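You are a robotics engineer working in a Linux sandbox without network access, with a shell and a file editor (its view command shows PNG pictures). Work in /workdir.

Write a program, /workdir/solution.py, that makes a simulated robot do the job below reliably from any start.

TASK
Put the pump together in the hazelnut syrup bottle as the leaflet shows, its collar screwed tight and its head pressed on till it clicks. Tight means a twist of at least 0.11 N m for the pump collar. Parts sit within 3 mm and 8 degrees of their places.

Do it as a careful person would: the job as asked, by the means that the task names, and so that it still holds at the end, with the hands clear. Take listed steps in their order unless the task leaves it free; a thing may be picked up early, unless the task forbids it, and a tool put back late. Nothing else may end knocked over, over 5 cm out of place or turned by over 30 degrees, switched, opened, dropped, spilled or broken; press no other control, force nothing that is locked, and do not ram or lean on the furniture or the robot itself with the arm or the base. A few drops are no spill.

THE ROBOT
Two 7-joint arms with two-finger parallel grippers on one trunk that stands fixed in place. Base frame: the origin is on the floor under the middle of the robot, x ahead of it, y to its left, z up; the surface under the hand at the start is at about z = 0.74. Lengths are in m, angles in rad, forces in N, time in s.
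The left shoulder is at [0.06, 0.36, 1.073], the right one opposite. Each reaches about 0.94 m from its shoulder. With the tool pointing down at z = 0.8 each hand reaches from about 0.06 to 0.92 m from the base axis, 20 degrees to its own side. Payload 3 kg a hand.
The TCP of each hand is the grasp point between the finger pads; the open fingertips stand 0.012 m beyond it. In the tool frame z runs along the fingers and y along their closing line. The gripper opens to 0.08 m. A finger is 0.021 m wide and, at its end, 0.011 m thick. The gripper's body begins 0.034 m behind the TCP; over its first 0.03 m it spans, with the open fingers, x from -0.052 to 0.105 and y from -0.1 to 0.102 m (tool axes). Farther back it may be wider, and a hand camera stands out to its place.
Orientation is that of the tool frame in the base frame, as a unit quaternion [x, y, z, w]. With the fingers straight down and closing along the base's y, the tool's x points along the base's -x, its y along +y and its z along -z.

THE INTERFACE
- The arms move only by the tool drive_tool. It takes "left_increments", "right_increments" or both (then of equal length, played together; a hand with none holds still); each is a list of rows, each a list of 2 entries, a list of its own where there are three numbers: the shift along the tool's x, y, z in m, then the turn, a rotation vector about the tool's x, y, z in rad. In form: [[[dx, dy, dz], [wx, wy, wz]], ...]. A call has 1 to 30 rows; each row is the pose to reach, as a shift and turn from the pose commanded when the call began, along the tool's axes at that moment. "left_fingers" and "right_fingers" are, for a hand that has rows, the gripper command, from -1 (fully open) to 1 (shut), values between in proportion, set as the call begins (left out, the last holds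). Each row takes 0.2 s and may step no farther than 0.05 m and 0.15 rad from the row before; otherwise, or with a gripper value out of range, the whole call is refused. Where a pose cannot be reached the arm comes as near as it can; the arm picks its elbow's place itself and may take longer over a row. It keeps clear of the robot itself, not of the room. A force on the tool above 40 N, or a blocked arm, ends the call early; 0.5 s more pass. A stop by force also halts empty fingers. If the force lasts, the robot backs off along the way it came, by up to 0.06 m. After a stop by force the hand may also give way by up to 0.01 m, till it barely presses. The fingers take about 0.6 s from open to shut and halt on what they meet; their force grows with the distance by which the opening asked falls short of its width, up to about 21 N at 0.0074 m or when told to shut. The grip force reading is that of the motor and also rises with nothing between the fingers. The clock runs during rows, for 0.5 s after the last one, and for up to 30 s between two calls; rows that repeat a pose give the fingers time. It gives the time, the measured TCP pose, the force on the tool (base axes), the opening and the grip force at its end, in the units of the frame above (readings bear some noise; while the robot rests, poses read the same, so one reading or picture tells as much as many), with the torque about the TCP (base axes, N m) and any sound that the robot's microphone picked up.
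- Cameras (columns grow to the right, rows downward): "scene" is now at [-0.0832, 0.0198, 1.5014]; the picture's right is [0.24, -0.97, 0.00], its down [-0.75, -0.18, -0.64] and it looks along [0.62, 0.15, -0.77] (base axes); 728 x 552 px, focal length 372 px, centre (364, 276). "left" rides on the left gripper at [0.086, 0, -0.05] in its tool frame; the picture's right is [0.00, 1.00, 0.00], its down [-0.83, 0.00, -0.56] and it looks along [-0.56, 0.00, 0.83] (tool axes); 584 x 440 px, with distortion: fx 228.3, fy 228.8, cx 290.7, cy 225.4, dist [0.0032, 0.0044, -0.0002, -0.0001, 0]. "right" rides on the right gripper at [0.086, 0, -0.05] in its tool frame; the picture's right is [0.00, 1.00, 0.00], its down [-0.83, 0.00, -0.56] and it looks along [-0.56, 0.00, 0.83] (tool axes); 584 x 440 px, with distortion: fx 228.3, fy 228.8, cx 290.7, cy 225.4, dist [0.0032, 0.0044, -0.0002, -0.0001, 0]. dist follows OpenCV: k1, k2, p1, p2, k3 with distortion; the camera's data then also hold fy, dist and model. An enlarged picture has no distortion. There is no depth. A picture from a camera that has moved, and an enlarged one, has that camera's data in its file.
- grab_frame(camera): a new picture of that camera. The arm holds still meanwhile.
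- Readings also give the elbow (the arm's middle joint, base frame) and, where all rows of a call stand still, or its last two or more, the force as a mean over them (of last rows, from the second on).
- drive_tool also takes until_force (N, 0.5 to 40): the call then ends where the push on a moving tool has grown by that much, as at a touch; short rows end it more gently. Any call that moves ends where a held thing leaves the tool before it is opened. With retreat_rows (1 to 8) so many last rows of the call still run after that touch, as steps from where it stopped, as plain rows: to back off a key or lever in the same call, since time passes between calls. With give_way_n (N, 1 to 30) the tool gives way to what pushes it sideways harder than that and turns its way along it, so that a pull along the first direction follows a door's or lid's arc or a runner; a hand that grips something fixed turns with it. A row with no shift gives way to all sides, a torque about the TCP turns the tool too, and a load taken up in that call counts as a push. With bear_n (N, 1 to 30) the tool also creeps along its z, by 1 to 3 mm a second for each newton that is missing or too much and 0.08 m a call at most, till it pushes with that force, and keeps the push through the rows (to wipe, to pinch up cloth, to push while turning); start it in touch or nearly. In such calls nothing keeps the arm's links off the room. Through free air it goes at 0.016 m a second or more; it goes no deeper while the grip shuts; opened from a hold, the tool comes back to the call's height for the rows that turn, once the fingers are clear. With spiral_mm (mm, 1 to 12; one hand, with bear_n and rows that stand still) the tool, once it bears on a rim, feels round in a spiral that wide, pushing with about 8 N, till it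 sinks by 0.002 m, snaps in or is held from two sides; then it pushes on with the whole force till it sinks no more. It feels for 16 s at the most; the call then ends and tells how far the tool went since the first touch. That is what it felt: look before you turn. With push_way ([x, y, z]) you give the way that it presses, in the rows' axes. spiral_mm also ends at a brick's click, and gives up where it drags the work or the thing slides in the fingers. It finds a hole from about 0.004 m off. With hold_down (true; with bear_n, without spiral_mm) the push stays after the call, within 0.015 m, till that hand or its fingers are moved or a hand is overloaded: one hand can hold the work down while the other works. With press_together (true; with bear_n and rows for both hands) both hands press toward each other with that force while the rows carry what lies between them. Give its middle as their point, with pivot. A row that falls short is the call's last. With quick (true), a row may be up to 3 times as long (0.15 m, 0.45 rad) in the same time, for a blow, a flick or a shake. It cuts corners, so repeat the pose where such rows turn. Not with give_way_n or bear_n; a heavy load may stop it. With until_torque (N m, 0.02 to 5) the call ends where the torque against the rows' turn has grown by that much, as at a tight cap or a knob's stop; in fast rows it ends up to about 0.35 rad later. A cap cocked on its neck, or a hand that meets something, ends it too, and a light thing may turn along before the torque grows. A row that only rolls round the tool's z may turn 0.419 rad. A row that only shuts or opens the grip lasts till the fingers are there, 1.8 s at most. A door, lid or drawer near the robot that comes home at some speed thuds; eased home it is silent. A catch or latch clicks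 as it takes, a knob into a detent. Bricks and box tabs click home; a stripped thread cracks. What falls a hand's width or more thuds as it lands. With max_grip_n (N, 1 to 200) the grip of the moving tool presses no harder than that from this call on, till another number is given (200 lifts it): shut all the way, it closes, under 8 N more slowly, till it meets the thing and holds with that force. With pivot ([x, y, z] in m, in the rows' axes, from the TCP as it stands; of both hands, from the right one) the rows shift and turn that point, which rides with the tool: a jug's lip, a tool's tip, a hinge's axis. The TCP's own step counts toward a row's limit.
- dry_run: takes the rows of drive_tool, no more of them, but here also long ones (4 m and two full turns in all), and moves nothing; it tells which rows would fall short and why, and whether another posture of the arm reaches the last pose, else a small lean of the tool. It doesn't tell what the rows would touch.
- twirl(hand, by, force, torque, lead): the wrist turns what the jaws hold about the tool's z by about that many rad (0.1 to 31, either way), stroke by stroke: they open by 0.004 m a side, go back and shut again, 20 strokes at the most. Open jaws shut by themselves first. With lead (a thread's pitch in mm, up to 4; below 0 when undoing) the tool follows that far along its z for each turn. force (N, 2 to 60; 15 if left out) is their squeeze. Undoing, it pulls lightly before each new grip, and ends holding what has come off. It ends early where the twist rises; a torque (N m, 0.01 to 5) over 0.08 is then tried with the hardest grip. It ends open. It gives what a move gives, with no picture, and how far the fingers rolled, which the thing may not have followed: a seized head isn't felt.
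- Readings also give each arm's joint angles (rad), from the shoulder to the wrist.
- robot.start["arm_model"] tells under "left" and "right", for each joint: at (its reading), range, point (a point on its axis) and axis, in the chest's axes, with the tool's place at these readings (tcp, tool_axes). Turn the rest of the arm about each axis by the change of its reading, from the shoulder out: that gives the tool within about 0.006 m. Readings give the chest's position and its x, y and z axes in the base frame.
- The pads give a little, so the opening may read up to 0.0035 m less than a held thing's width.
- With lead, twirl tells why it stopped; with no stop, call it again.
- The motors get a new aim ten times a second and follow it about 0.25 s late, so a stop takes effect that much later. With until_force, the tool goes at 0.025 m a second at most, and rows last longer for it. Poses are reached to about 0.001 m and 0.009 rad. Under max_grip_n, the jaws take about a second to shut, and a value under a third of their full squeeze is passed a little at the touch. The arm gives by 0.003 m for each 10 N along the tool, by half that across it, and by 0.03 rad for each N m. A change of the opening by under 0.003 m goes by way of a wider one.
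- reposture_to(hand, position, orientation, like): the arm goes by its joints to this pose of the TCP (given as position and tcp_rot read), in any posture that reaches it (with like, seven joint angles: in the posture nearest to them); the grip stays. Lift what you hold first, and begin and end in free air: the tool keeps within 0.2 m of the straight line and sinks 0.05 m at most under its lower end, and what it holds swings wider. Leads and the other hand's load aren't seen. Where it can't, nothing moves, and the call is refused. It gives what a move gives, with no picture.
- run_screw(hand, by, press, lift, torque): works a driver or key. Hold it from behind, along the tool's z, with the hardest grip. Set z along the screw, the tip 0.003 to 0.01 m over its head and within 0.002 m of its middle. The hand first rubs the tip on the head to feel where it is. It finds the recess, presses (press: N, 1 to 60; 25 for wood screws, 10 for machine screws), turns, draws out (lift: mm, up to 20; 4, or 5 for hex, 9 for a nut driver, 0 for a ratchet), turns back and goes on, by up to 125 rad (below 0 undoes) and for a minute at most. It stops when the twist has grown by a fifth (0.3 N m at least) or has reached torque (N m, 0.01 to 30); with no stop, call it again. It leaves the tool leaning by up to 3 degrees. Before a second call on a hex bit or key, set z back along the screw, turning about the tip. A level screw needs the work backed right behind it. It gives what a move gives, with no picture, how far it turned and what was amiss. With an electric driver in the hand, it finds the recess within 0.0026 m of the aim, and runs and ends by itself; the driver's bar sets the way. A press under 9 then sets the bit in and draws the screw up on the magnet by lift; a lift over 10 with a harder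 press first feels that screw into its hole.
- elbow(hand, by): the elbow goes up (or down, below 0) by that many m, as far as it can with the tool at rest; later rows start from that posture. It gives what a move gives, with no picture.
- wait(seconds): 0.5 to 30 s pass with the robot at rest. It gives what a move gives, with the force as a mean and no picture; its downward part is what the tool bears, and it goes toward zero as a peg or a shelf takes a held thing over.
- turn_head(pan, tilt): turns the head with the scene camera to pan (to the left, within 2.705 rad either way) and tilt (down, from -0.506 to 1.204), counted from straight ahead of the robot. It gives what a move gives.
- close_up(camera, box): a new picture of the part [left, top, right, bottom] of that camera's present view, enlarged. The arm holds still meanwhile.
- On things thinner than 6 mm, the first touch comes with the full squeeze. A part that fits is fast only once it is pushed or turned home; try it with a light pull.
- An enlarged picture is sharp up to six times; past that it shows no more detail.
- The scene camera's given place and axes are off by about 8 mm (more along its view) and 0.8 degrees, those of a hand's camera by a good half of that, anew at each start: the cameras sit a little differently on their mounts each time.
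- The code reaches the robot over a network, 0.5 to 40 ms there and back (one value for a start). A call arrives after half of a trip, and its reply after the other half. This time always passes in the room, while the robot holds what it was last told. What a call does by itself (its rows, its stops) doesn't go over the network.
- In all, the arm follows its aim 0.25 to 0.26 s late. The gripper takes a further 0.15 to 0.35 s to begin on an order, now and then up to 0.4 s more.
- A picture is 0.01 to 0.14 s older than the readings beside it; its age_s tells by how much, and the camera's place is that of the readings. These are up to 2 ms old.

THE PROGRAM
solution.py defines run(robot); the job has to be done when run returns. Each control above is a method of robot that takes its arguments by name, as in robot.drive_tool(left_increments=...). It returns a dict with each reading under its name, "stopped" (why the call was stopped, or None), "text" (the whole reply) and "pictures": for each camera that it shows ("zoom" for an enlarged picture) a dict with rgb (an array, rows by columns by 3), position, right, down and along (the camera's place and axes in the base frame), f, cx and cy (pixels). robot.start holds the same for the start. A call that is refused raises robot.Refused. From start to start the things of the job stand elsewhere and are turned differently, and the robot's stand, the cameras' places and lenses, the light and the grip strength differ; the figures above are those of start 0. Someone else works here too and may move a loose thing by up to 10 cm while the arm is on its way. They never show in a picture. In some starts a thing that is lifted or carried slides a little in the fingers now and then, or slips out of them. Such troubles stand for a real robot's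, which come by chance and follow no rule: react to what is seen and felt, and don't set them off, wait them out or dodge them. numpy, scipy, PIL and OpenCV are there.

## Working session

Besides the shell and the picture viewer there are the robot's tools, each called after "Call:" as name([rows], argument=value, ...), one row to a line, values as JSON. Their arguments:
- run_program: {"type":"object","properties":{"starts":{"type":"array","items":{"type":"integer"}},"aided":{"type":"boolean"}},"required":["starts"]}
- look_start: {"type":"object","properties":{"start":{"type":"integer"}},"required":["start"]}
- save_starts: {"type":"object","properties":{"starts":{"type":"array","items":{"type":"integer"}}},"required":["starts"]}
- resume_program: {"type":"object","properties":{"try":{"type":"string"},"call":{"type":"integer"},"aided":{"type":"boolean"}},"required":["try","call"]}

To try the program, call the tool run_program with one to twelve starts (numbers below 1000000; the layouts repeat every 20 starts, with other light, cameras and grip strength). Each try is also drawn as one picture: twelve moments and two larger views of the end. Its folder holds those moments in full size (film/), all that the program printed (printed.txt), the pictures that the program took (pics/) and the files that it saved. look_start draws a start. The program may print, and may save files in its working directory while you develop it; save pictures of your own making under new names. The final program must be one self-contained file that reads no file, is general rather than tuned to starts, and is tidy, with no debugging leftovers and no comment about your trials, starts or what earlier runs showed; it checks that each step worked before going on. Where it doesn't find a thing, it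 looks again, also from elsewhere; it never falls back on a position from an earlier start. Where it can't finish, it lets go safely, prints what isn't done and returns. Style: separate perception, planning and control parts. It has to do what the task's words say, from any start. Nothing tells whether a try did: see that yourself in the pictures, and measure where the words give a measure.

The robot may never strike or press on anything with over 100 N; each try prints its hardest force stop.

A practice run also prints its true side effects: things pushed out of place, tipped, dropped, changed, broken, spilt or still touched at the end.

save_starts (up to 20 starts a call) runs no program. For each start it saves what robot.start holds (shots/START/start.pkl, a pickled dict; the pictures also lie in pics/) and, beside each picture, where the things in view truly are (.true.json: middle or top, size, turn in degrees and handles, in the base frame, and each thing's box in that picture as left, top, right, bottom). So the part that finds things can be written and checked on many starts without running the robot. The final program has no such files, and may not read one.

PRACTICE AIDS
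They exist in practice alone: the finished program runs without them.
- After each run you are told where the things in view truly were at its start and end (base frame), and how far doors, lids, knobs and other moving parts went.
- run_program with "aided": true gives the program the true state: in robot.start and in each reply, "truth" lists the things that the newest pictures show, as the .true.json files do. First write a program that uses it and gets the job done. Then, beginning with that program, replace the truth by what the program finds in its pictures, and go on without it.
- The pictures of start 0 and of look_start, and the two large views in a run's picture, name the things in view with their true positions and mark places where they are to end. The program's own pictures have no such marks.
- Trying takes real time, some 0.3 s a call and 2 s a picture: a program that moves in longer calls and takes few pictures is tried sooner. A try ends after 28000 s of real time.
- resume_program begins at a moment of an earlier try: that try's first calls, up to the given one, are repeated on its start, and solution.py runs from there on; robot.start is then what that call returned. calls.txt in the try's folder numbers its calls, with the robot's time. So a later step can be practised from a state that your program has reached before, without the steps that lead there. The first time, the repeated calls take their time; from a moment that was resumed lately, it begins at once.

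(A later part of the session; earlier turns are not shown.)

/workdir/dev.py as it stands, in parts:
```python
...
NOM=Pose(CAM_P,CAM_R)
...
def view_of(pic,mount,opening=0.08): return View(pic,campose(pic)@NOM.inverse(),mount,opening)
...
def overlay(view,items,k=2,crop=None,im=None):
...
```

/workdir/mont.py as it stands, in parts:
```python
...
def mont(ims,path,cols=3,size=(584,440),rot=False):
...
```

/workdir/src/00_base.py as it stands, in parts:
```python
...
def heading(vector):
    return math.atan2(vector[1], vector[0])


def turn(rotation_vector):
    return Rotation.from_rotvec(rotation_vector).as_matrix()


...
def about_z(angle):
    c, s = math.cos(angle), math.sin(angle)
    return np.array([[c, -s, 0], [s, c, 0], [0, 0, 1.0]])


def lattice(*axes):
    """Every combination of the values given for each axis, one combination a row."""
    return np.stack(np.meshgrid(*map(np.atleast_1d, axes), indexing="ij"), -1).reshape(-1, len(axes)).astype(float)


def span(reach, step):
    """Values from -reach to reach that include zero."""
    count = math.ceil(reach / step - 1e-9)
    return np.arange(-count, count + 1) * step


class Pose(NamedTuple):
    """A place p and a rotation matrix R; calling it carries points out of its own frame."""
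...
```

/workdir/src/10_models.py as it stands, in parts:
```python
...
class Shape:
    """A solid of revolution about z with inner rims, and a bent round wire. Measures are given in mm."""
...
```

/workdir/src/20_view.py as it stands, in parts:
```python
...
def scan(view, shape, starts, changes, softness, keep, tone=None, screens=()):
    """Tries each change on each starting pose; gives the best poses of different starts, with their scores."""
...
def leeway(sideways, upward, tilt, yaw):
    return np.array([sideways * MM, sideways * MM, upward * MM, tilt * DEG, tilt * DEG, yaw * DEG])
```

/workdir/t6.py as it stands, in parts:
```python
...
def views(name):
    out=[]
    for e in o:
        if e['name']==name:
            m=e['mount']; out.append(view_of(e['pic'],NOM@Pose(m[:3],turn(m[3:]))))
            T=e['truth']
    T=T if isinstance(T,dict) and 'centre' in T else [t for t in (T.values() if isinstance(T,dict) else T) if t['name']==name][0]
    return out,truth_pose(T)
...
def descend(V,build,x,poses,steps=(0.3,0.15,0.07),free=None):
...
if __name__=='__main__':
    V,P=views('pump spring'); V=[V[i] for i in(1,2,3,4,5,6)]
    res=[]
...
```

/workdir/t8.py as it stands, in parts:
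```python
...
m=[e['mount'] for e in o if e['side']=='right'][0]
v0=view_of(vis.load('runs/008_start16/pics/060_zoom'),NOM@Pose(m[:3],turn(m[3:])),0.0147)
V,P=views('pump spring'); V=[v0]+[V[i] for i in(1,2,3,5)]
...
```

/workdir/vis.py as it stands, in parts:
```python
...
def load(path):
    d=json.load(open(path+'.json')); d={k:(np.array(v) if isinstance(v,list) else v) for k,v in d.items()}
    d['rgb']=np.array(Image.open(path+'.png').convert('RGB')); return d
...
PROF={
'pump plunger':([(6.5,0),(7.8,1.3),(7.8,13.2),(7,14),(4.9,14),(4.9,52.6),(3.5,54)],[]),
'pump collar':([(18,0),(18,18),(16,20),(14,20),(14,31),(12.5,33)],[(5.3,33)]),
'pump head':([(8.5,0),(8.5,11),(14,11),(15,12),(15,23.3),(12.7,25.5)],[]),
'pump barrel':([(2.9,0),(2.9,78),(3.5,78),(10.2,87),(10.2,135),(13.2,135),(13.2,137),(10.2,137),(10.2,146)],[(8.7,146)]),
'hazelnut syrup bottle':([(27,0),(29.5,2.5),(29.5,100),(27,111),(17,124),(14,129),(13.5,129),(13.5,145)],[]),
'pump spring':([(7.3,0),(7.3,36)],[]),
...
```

View /workdir/pics/a.png

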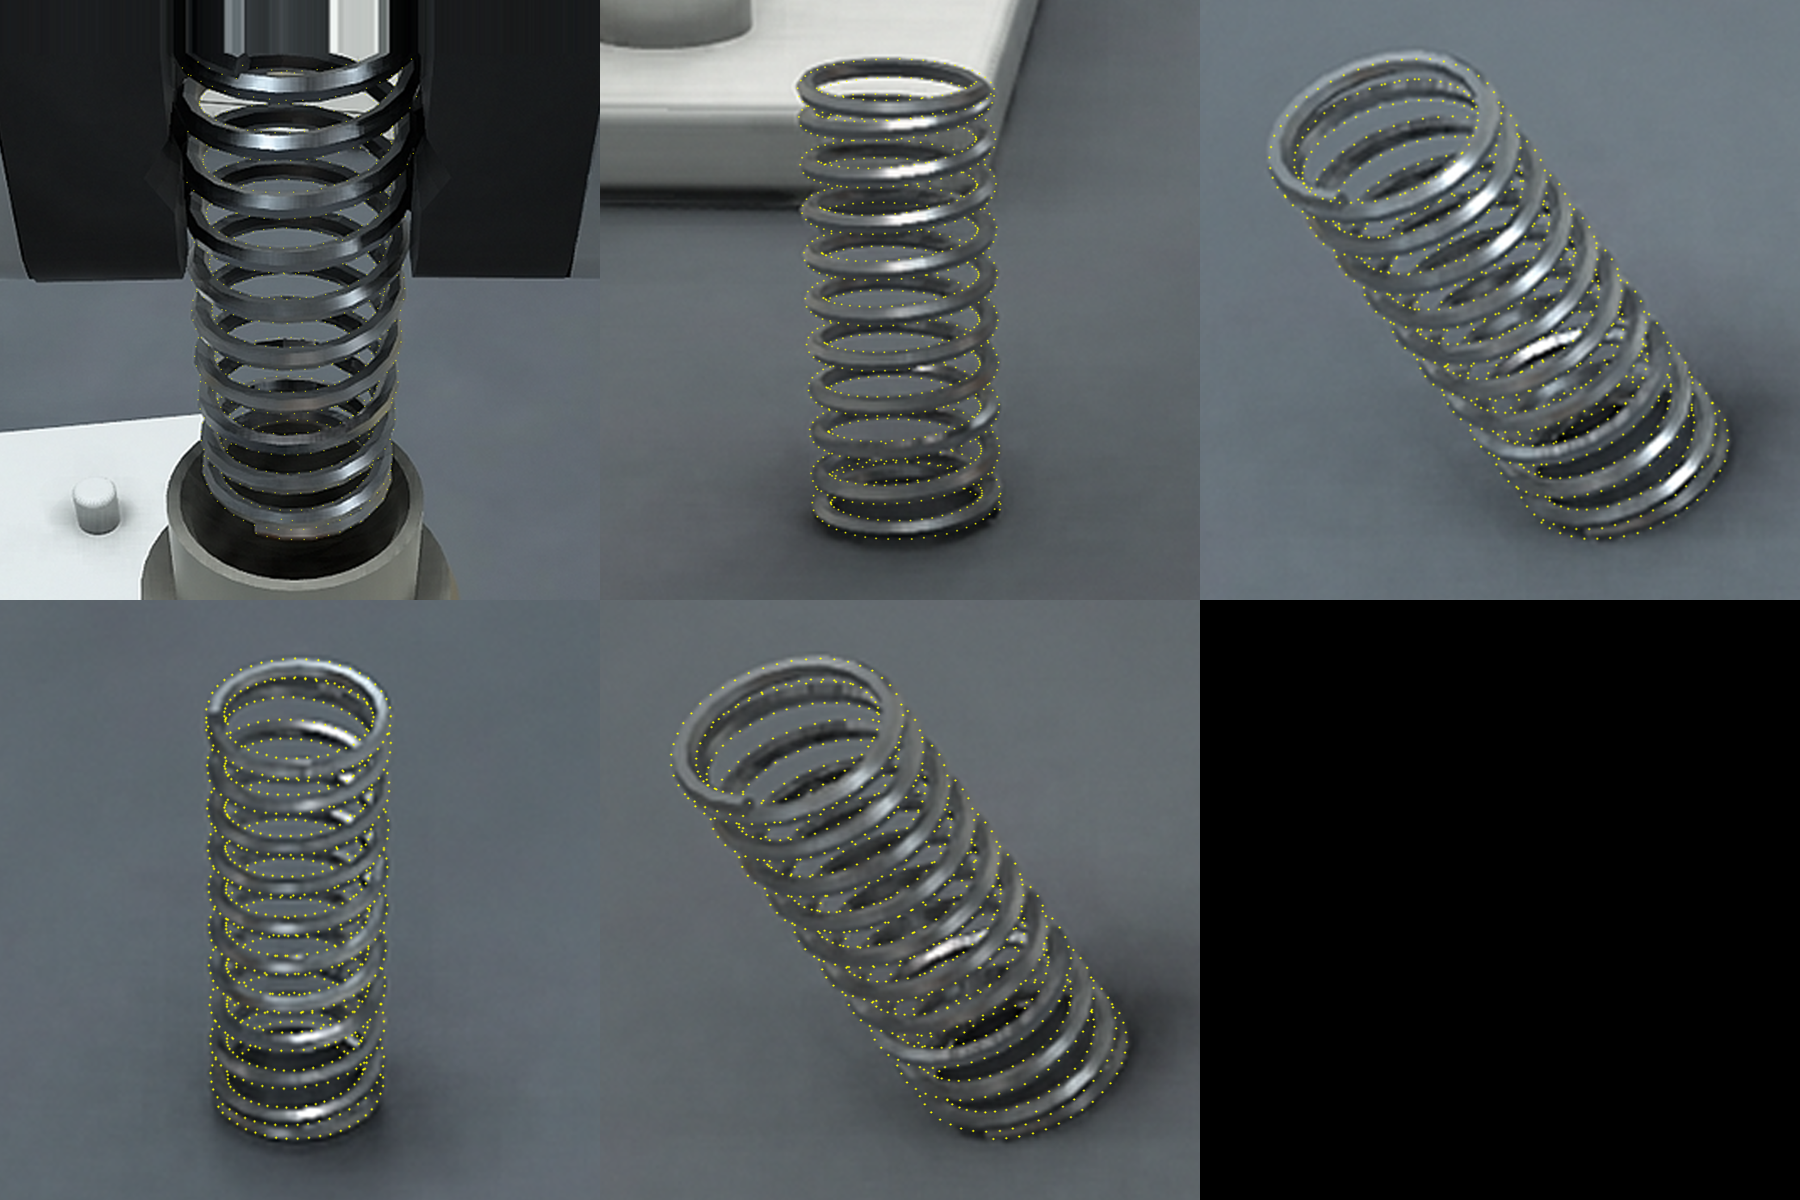

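```bash
cd /workdir; cat > t9.py <<'E'
from t6 import *
import vis
def mnt(side): m=[e['mount'] for e in o if e['side']==side][0]; return NOM@Pose(m[:3],turn(m[3:]))
def extra(path,w): return view_of(vis.load(path),mnt('right'),w)
def init(V,P,sh,r=2.5): return [fit([v],sh,scan(v,sh,[p],lattice(span(r,.25),span(r,.25),0,0,0,0)*MM,0.3*MM,1)[0][1],leeway(2,1,.3,5),(1,0.6,0.5)).pose for v,p in zip(V,P)]
which=sys.argv[1]
if which=='spring':
    v0=extra('runs/008_start16/pics/060_zoom',0.0147)
    V,P=views('pump spring'); V=[v0]+[V[i] for i in(1,2,3,5)]
    def build(x):
        R,w,z0,z1,z2,H=x
        laps=np.linspace(0,11,11*36+1); z=np.interp(laps,[0,0.75,1,10,10.25,11],[z0,z1,z2,H-z2,H-z1,H-z0])
        return Shape(wire=np.column_stack([R*np.cos(math.tau*laps),R*np.sin(math.tau*laps),z]),wire_radius=w)
    x=[6.75,0.7,0.6,1.35,1.65,36.1]
    poses=init(V,[Pose(v0.tool.p-[0,0,0.033],about_z(154*DEG))]+[Pose(P.p,about_z(95*DEG))]*4,build(x))
if which=='head':
    V,P=views('pump head'); V=[V[i] for i in (0,1,2,3,5)]+[extra('runs/013_start16/pics/247_zoom',0.048),extra('runs/013_start16/pics/219_zoom',0.0284)]
    def build(x):
        a,b,c,d,e,f,g,h,r,z,x1,z1,x2,z2,x3,z3,z0=x
        return Shape([(a,0),(a,b),(c-d,b),(c,b+d),(c,e),(f,g)],wire=[(14,0,z0),(x1,0,z),(x2,0,z2),(x3,0,z3)],wire_radius=r)
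    x=[8.5,11,15,1,23.3,12.7,25.5,0,3.8,18.5,44,0,49,16,50.5,9,18.5]
    poses=init(V,[P]*5+[Pose(np.array([0.4490,-0.127,0.92]),about_z(21*DEG)),Pose(np.array([0.4495,-0.127,0.939]),about_z(21*DEG))],build(x))
if which=='collar':
    V,P=views('pump collar'); V=V[1:]
    def build(x):
        a,b,c,d,e,f,g,h,r,k=x
        return Shape([(a-k,0),(a,k),(a,b),(c,d),(e,d),(e,f),(g,h)],[(r,h)])
    x=[17.8,18,16,20,14,31,12.5,33,5.3,0.8]; poses=init(V,[P]*len(V),build(x))
if which=='plunger':
    V,P=views('pump plunger'); V=V[:6]
    def build(x):
        a,b,c,d,e,f,g,h,i,j=x
        return Shape([(a,0),(b,c),(b,d),(e,f),(g,f),(g,h),(i,j)])
    x=[6.5,7.8,1.3,13.2,7,14,4.9,52.6,3.5,54]; poses=init(V,[P]*len(V),build(x))
if which=='barrel':
    V,P=views('pump barrel'); V=V[:]
    def build(x):
        a,b,c,d,e,f,g,h,i,j=x
        return Shape([(a,0),(a,b),(c,b),(d,e),(d,f),(g,f),(g,h),(d,h),(d,146)],[(i,146)])
    x=[2.9,78,3.5,10.2,87,135,13.2,137,8.7,0]; poses=init(V,[P]*len(V),build(x),4)
if which=='bottle':
    V,P=views('hazelnut syrup bottle')
    def build(x):
        a,b,c,d,e,f,g,h,i,j,k,l,m=x
        return Shape([(a,0),(b,c),(b,d),(e,f),(g,h),(i,j),(k,j),(k,l)],[(m,l)])
    x=[27,29.5,2.5,100,27,111,17,124,14,129,13.5,145,11]; poses=init(V,[P]*len(V),build(x),3)
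x,poses=descend(V,build,x,poses,steps=(0.15,0.07) if which=='spring' else (0.6,0.3,0.15,0.07))
print([ (np.degrees(heading(q.R[:,0])).round(),q.p) for q in poses])
mont([overlay(v,[(build(x),p)],3,1.2) for v,p in zip(V,poses)],'pics/%s.png'%which,cols=4,size=(480,480),rot=True)
E
export OMP_NUM_THREADS=1; (for w in spring head collar; do echo $w; python t9.py $w; done > o1.txt 2>&1 &) ; for w in plunger barrel bottle; do echo $w; python t9.py $w; done; sleep 20; cat o1.txt
```

```text
plunger
0.6 0.26 [ 7.1  7.8  0.7 13.8  7.  14.   4.9 52.   3.5 54. ]
0.3 0.239 [ 6.8  7.8  1.  13.8  7.  14.   4.9 52.3  3.5 54. ]
0.15 0.225 [ 6.65  7.8   1.15 13.8   7.   14.    4.9  52.3   3.65 54.  ]
0.07 0.225 [ 6.65  7.8   1.15 13.8   7.   14.    4.9  52.3   3.65 54.  ]
[(np.float64(143.0), array([ 0.5078, -0.0452,  0.7408])), (np.float64(143.0), array([ 0.5079, -0.0436,  0.7411])), (np.float64(143.0), array([ 0.5086, -0.0442,  0.7404])), (np.float64(143.0), array([ 0.508 , -0.0446,  0.7423])), (np.float64(143.0), array([ 0.5079, -0.0441,  0.741 ])), (np.float64(143.0), array([ 0.5079, -0.0428,  0.7411]))]
barrel
0.6 0.802 [  2.9  79.2   3.5  10.2  88.2 135.   13.2 137.    9.3   1.2]
0.3 0.802 [  2.9  79.2   3.5  10.2  88.2 135.   13.2 137.    9.3   1.2]
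0.15 0.76 [  2.9   79.2    3.5   10.35  88.35 134.85  13.2  136.7    9.3    1.35]
0.07 0.76 [  2.9   79.2    3.5   10.35  88.35 134.85  13.2  136.7    9.3    1.35]
[(np.float64(-170.0), array([0.5732, 0.064 , 0.7515])), (np.float64(-175.0), array([0.5727, 0.0709, 0.7522])), (np.float64(-175.0), array([0.5706, 0.0651, 0.754 ])), (np.float64(-174.0), array([0.5732, 0.0635, 0.7546])), (np.float64(-167.0), array([0.5727, 0.0677, 0.7552])), (np.float64(180.0), array([0.5699, 0.0666, 0.7551])), (np.float64(-164.0), array([0.5728, 0.069 , 0.7561]))]
bottle
0.6 0.57 [ 27.   29.5   3.1 101.2  27.6 111.   17.  124.   14.6 128.4  14.1 146.2  12.2]
0.3 0.554 [ 26.7  29.5   3.1 101.2  27.6 111.   17.  124.   14.6 128.4  14.1 146.2  12.2]
0.15 0.476 [ 26.85  29.5    3.1  101.05  27.3  111.3   17.   124.    14.3  128.55  13.95 146.05  12.2 ]
0.07 0.476 [ 26.85  29.5    3.1  101.05  27.3  111.3   17.   124.    14.3  128.55  13.95 146.05  12.2 ]
[(np.float64(19.0), array([ 0.4457, -0.1304,  0.7399])), (np.float64(16.0), array([ 0.4457, -0.13  ,  0.7405])), (np.float64(16.0), array([ 0.4451, -0.1298,  0.7398])), (np.float64(16.0), array([ 0.4455, -0.1301,  0.7392])), (np.float64(23.0), array([ 0.4462, -0.1284,  0.74  ])), (np.float64(17.0), array([ 0.4457, -0.1296,  0.7401])), (np.float64(17.0), array([ 0.4456, -0.1307,  0.7397]))]
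spring
0.15 0.99 [ 6.75  0.7   0.9   1.5   1.65 36.1 ]
0.07 0.987 [ 6.75  0.7   0.97  1.5   1.65 36.1 ]
[(np.float64(148.0), array([ 0.4461, -0.1301,  0.8996])), (np.float64(113.0), array([0.5229, 0.167 , 0.7401])), (np.float64(107.0), array([0.5223, 0.1661, 0.7407])), (np.float64(110.0), array([0.5231, 0.1672, 0.74  ])), (np.float64(106.0), array([0.5213, 0.1677, 0.7415]))]
head
0.6 0.595 [ 8.5 11.6 15.   1.6 22.7 12.7 25.5  0.6  3.8 18.5 44.   0.  48.4 16.  51.1  9.  18.5]
0.3 0.573 [ 8.5 11.6 15.   1.6 23.  12.7 25.5  0.6  3.8 18.5 44.   0.  48.4 16.  51.1  9.  18.8]
0.15 0.573 [ 8.5 11.6 15.   1.6 23.  12.7 25.5  0.6  3.8 18.5 44.   0.  48.4 16.  51.1  9.  18.8]
0.07 0.559 [ 8.5  11.74 15.    1.6  23.   12.77 25.5   0.6   3.8  18.5  44.    0.   48.33 16.   51.1   9.   18.8 ]
[(np.float64(13.0), array([0.6441, 0.0017, 0.7387])), (np.float64(9.0), array([ 0.6429, -0.0133,  0.7396])), (np.float64(12.0), array([ 0.6443, -0.007 ,  0.7371])), (np.float64(13.0), array([ 0.6403, -0.0062,  0.7393])), (np.float64(12.0), array([ 0.6441, -0.0055,  0.7375])), (np.float64(21.0), array([ 0.4496, -0.1267,  0.9201])), (np.float64(22.0), array([ 0.4498, -0.1267,  0.9405]))]
collar
0.6 1.161 [17.8 17.4 14.8 21.2 14.  31.  13.1 33.   5.3  0.2]
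0.3 0.588 [17.8 18.3 15.4 21.8 14.3 30.7 12.8 33.3  5.6 -0.1]
0.15 0.493 [17.95 18.15 15.4  21.95 14.3  30.85 12.8  33.15  5.6  -0.25]
0.07 0.493 [17.95 18.15 15.4  21.95 14.3  30.85 12.8  33.15  5.6  -0.25]
[(np.float64(-51.0), array([0.4138, 0.0022, 0.7402])), (np.float64(-81.0), array([0.4136, 0.0055, 0.7445])), (np.float64(-45.0), array([0.4172, 0.0023, 0.7456])), (np.float64(-17.0), array([0.4163, 0.0094, 0.7452])), (np.float64(-75.0), array([0.4128, 0.0075, 0.7454])), (np.float64(-41.0), array([0.4172, 0.0118, 0.7465]))]
```

```bash
cd /workdir; ls; ls src; cat build.sh; cat src/00_base.py src/10_models.py
```

```text
__pycache__
ba.py
build.sh
data
dev.py
fing.py
kin.py
last.py
lib.py
mont.py
o1.txt
pics
pump.py
runs
shots
solution.py
src
start0
t1.py
t2.py
t3.py
t4.py
t5.py
t6.py
t7.py
t8.py
t9.py
tab.py
vis.py
00_base.py
10_models.py
20_view.py
#!/bin/bash
cat /workdir/src/*.py > /workdir/pump.py
"""Puts the syrup pump together: barrel, spring, plunger, collar and head, in that order.

The file has these parts: geometry, models of the things, perception, planning, control, the job.
Lengths are in m and angles in rad, in the robot's base frame unless a name or comment says otherwise.
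"""
import itertools
import math
from dataclasses import dataclass, field
from functools import cached_property
from typing import NamedTuple

import cv2
import numpy as np
from scipy.optimize import least_squares
from scipy.spatial.transform import Rotation

MM = 1e-3
DEG = math.pi / 180
UP = np.array([0.0, 0.0, 1.0])


class Setback(Exception):
    """A step did not work out; the job looks again and has another go."""


# ======================================================================================
# Geometry
# ======================================================================================

def unit(vectors):
    vectors = np.asarray(vectors, float)
    return vectors / np.maximum(np.linalg.norm(vectors, axis=-1, keepdims=True), 1e-12)


def length(vector):
    return float(np.linalg.norm(vector))


def wrap(angle):
    return (angle + math.pi) % math.tau - math.pi


def heading(vector):
    return math.atan2(vector[1], vector[0])


def turn(rotation_vector):
    return Rotation.from_rotvec(rotation_vector).as_matrix()


def turn_of(matrix):
    return Rotation.from_matrix(matrix).as_rotvec()


def about_y(angle):
    c, s = math.cos(angle), math.sin(angle)
    return np.array([[c, 0, s], [0, 1.0, 0], [-s, 0, c]])


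def about_z(angle):
    c, s = math.cos(angle), math.sin(angle)
    return np.array([[c, -s, 0], [s, c, 0], [0, 0, 1.0]])


def lattice(*axes):
    """Every combination of the values given for each axis, one combination a row."""
    return np.stack(np.meshgrid(*map(np.atleast_1d, axes), indexing="ij"), -1).reshape(-1, len(axes)).astype(float)


def span(reach, step):
    """Values from -reach to reach that include zero."""
    count = math.ceil(reach / step - 1e-9)
    return np.arange(-count, count + 1) * step


class Pose(NamedTuple):
    """A place p and a rotation matrix R; calling it carries points out of its own frame."""
    p: np.ndarray
    R: np.ndarray = np.eye(3)

    def __call__(self, points):
        return np.asarray(points) @ self.R.T + self.p

    def __matmul__(self, other):
        return Pose(self(other.p), self.R @ other.R)

    def local(self, points):
        return (np.asarray(points) - self.p) @ self.R

    def inverse(self):
        return Pose(-self.p @ self.R, self.R.T)

    def on_axis(self, height):
        return self.p + height * self.axis

    @property
    def axis(self):
        return self.R[:, 2]

    @property
    def tilt(self):
        return math.acos(np.clip(self.R[2, 2], -1, 1))


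# ======================================================================================
# Models of the things
# ======================================================================================

class Shape:
    """A solid of revolution about z with inner rims, and a bent round wire. Measures are given in mm."""

    def __init__(self, profile=(), rims=(), wire=(), wire_radius=0.0):
        self.profile = np.reshape(profile, (-1, 2)) * MM
        self.rims = np.reshape(rims, (-1, 2)) * MM
        self.wire_radius = wire_radius * MM
        self.wire = np.reshape(wire, (-1, 3)) * MM
        if len(self.wire):
            run = np.r_[0, np.cumsum(np.linalg.norm(np.diff(self.wire, axis=0), axis=1))]
            marks = np.arange(0, run[-1], max(0.9 * MM, self.wire_radius / 3))
            self.wire = np.column_stack([np.interp(marks, run, column) for column in self.wire.T])

    @cached_property
    def skin(self):
        """Points spread over the surface."""
        angles = np.arange(12) * math.tau / 12
        ring = np.column_stack([np.cos(angles), np.sin(angles), 0 * angles])
        points = [ring * radius + z * UP for a, b in zip(self.profile, self.profile[1:])
                  for radius, z in np.linspace(a, b, 2 + int(length(b - a) / (10 * MM)))]
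        points += [self.wire[::6] + self.wire_radius * side for side in np.vstack([np.eye(3), -np.eye(3)])]
        return np.vstack(points)

    @cached_property
    def core(self):
        """Points well inside the body, to sample its colour at."""
        if not len(self.profile):
            return self.wire[::5]
        heights = np.linspace(self.profile[0, 1], self.profile[-1, 1], 12)[1:-1]
        sides = np.array([[0.6, 0, 0], [-0.6, 0, 0], [0, 0.6, 0], [0, -0.6, 0]])
        return np.vstack([sides * self.radius_at(z) + z * UP for z in heights] + [self.wire[::2]])

    @cached_property
    def middle(self):
        return UP * (self.skin[:, 2].min() + self.skin[:, 2].max()) / 2

    def radius_at(self, z):
        heights = self.profile[:, 1] + np.arange(len(self.profile)) * 1e-9
        return np.interp(z, heights, self.profile[:, 0], left=0, right=0)

    def hides(self, points, eye):
        """Which of the points this shape hides from the eye, both given in the shape's frame."""
        rays = unit(eye - points)
        hidden = np.zeros(len(points), bool)
        if len(self.profile):
            nearest = np.maximum(((self.middle - points) * rays).sum(1) - 0.08, 0)
            steps = nearest[:, None] + np.geomspace(0.8 * MM, 0.16, 32)
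            probes = points[:, None] + rays[:, None] * steps[..., None]
            radius = np.minimum(self.radius_at(probes[..., 2] - 0.1 * MM), self.radius_at(probes[..., 2] + 0.1 * MM))
            hidden |= (np.hypot(probes[..., 0], probes[..., 1]) < radius - 0.15 * MM).any(1)
        if len(self.wire):
            ahead = rays @ self.wire.T - (rays * points).sum(1)[:, None]
            squared = (self.wire ** 2).sum(1) - 2 * points @ self.wire.T + (points ** 2).sum(1)[:, None]
            hidden |= ((ahead > self.wire_radius) & (squared - ahead ** 2 < (0.93 * self.wire_radius) ** 2)).any(1)
        return hidden

    def contour(self, eye, step):
        """The edges seen from the eye, as points about a step apart and their tangents."""
        pieces = list(self._solid_edges(eye, step)) if len(self.profile) else []
        if len(self.wire):
            stride = max(1, round(step / length(self.wire[1] - self.wire[0])))
            line, along = self.wire[::stride], unit(np.gradient(self.wire, axis=0))[::stride]
            across = unit(np.cross(along, eye - line)) * self.wire_radius
            pieces += [(line + across, along), (line - across, along)]
        points, tangents = (np.vstack(column) for column in zip(*pieces))
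        seen = ~self.hides(points, eye)
        return points[seen], tangents[seen]

    def _solid_edges(self, eye, step):
        outline = np.vstack([[0, self.profile[0, 1]], self.profile, [0, self.profile[-1, 1]]])
        sides = np.diff(outline, axis=0)
        normals = unit(sides[:, ::-1] * [1, -1])
        distance, bearing = max(math.hypot(eye[0], eye[1]), 1e-6), heading(eye)

        def circle(radius, z):
            angles = np.linspace(0, math.tau, max(12, int(math.tau * radius / step)), endpoint=False)
            c, s = np.cos(angles + bearing), np.sin(angles + bearing)
            return angles, np.column_stack([radius * c, radius * s, z + 0 * c]), np.column_stack([-s, c, 0 * c])

        for (radius, z), before, after in zip(self.profile, normals, normals[1:]):
            if before[0] * after[1] - before[1] * after[0] > 0:
                angles, points, tangents = circle(radius, z)
                faces = [n[0] * (distance * np.cos(angles) - radius) + n[1] * (eye[2] - z) > 0 for n in (before, after)]
                yield points[faces[0] != faces[1]], tangents[faces[0] != faces[1]]
        for radius, z in self.rims:
            yield circle(radius, z)[1:]
        for start, side, normal in zip(outline, sides, normals):
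            count = min(int(length(side) / step), 30)
            if count == 0 or abs(normal[0]) < 0.05:
                continue
            cosine = (start[0] - normal[1] / normal[0] * (eye[2] - start[1])) / distance
            line = start + side * ((np.arange(count) + 0.5) / count)[:, None]
            for angle in (bearing + math.acos(cosine), bearing - math.acos(cosine)) if abs(cosine) < 1 else ():
                plane = np.array([[math.cos(angle), math.sin(angle), 0], UP])
                yield line @ plane, np.tile(unit(side) @ plane, (count, 1))


def coil(radius, wire, height, turns, closed):
    """The middle line of a spring whose first and last turns lie closed."""
    laps = np.linspace(0, turns, round(turns * 36) + 1)
    rise = wire * closed
    z = np.interp(laps, [0, closed, turns - closed, turns], [wire / 2, wire / 2 + rise, height - wire / 2 - rise, height - wire / 2])
    return np.column_stack([radius * np.cos(math.tau * laps), radius * np.sin(math.tau * laps), z])
```

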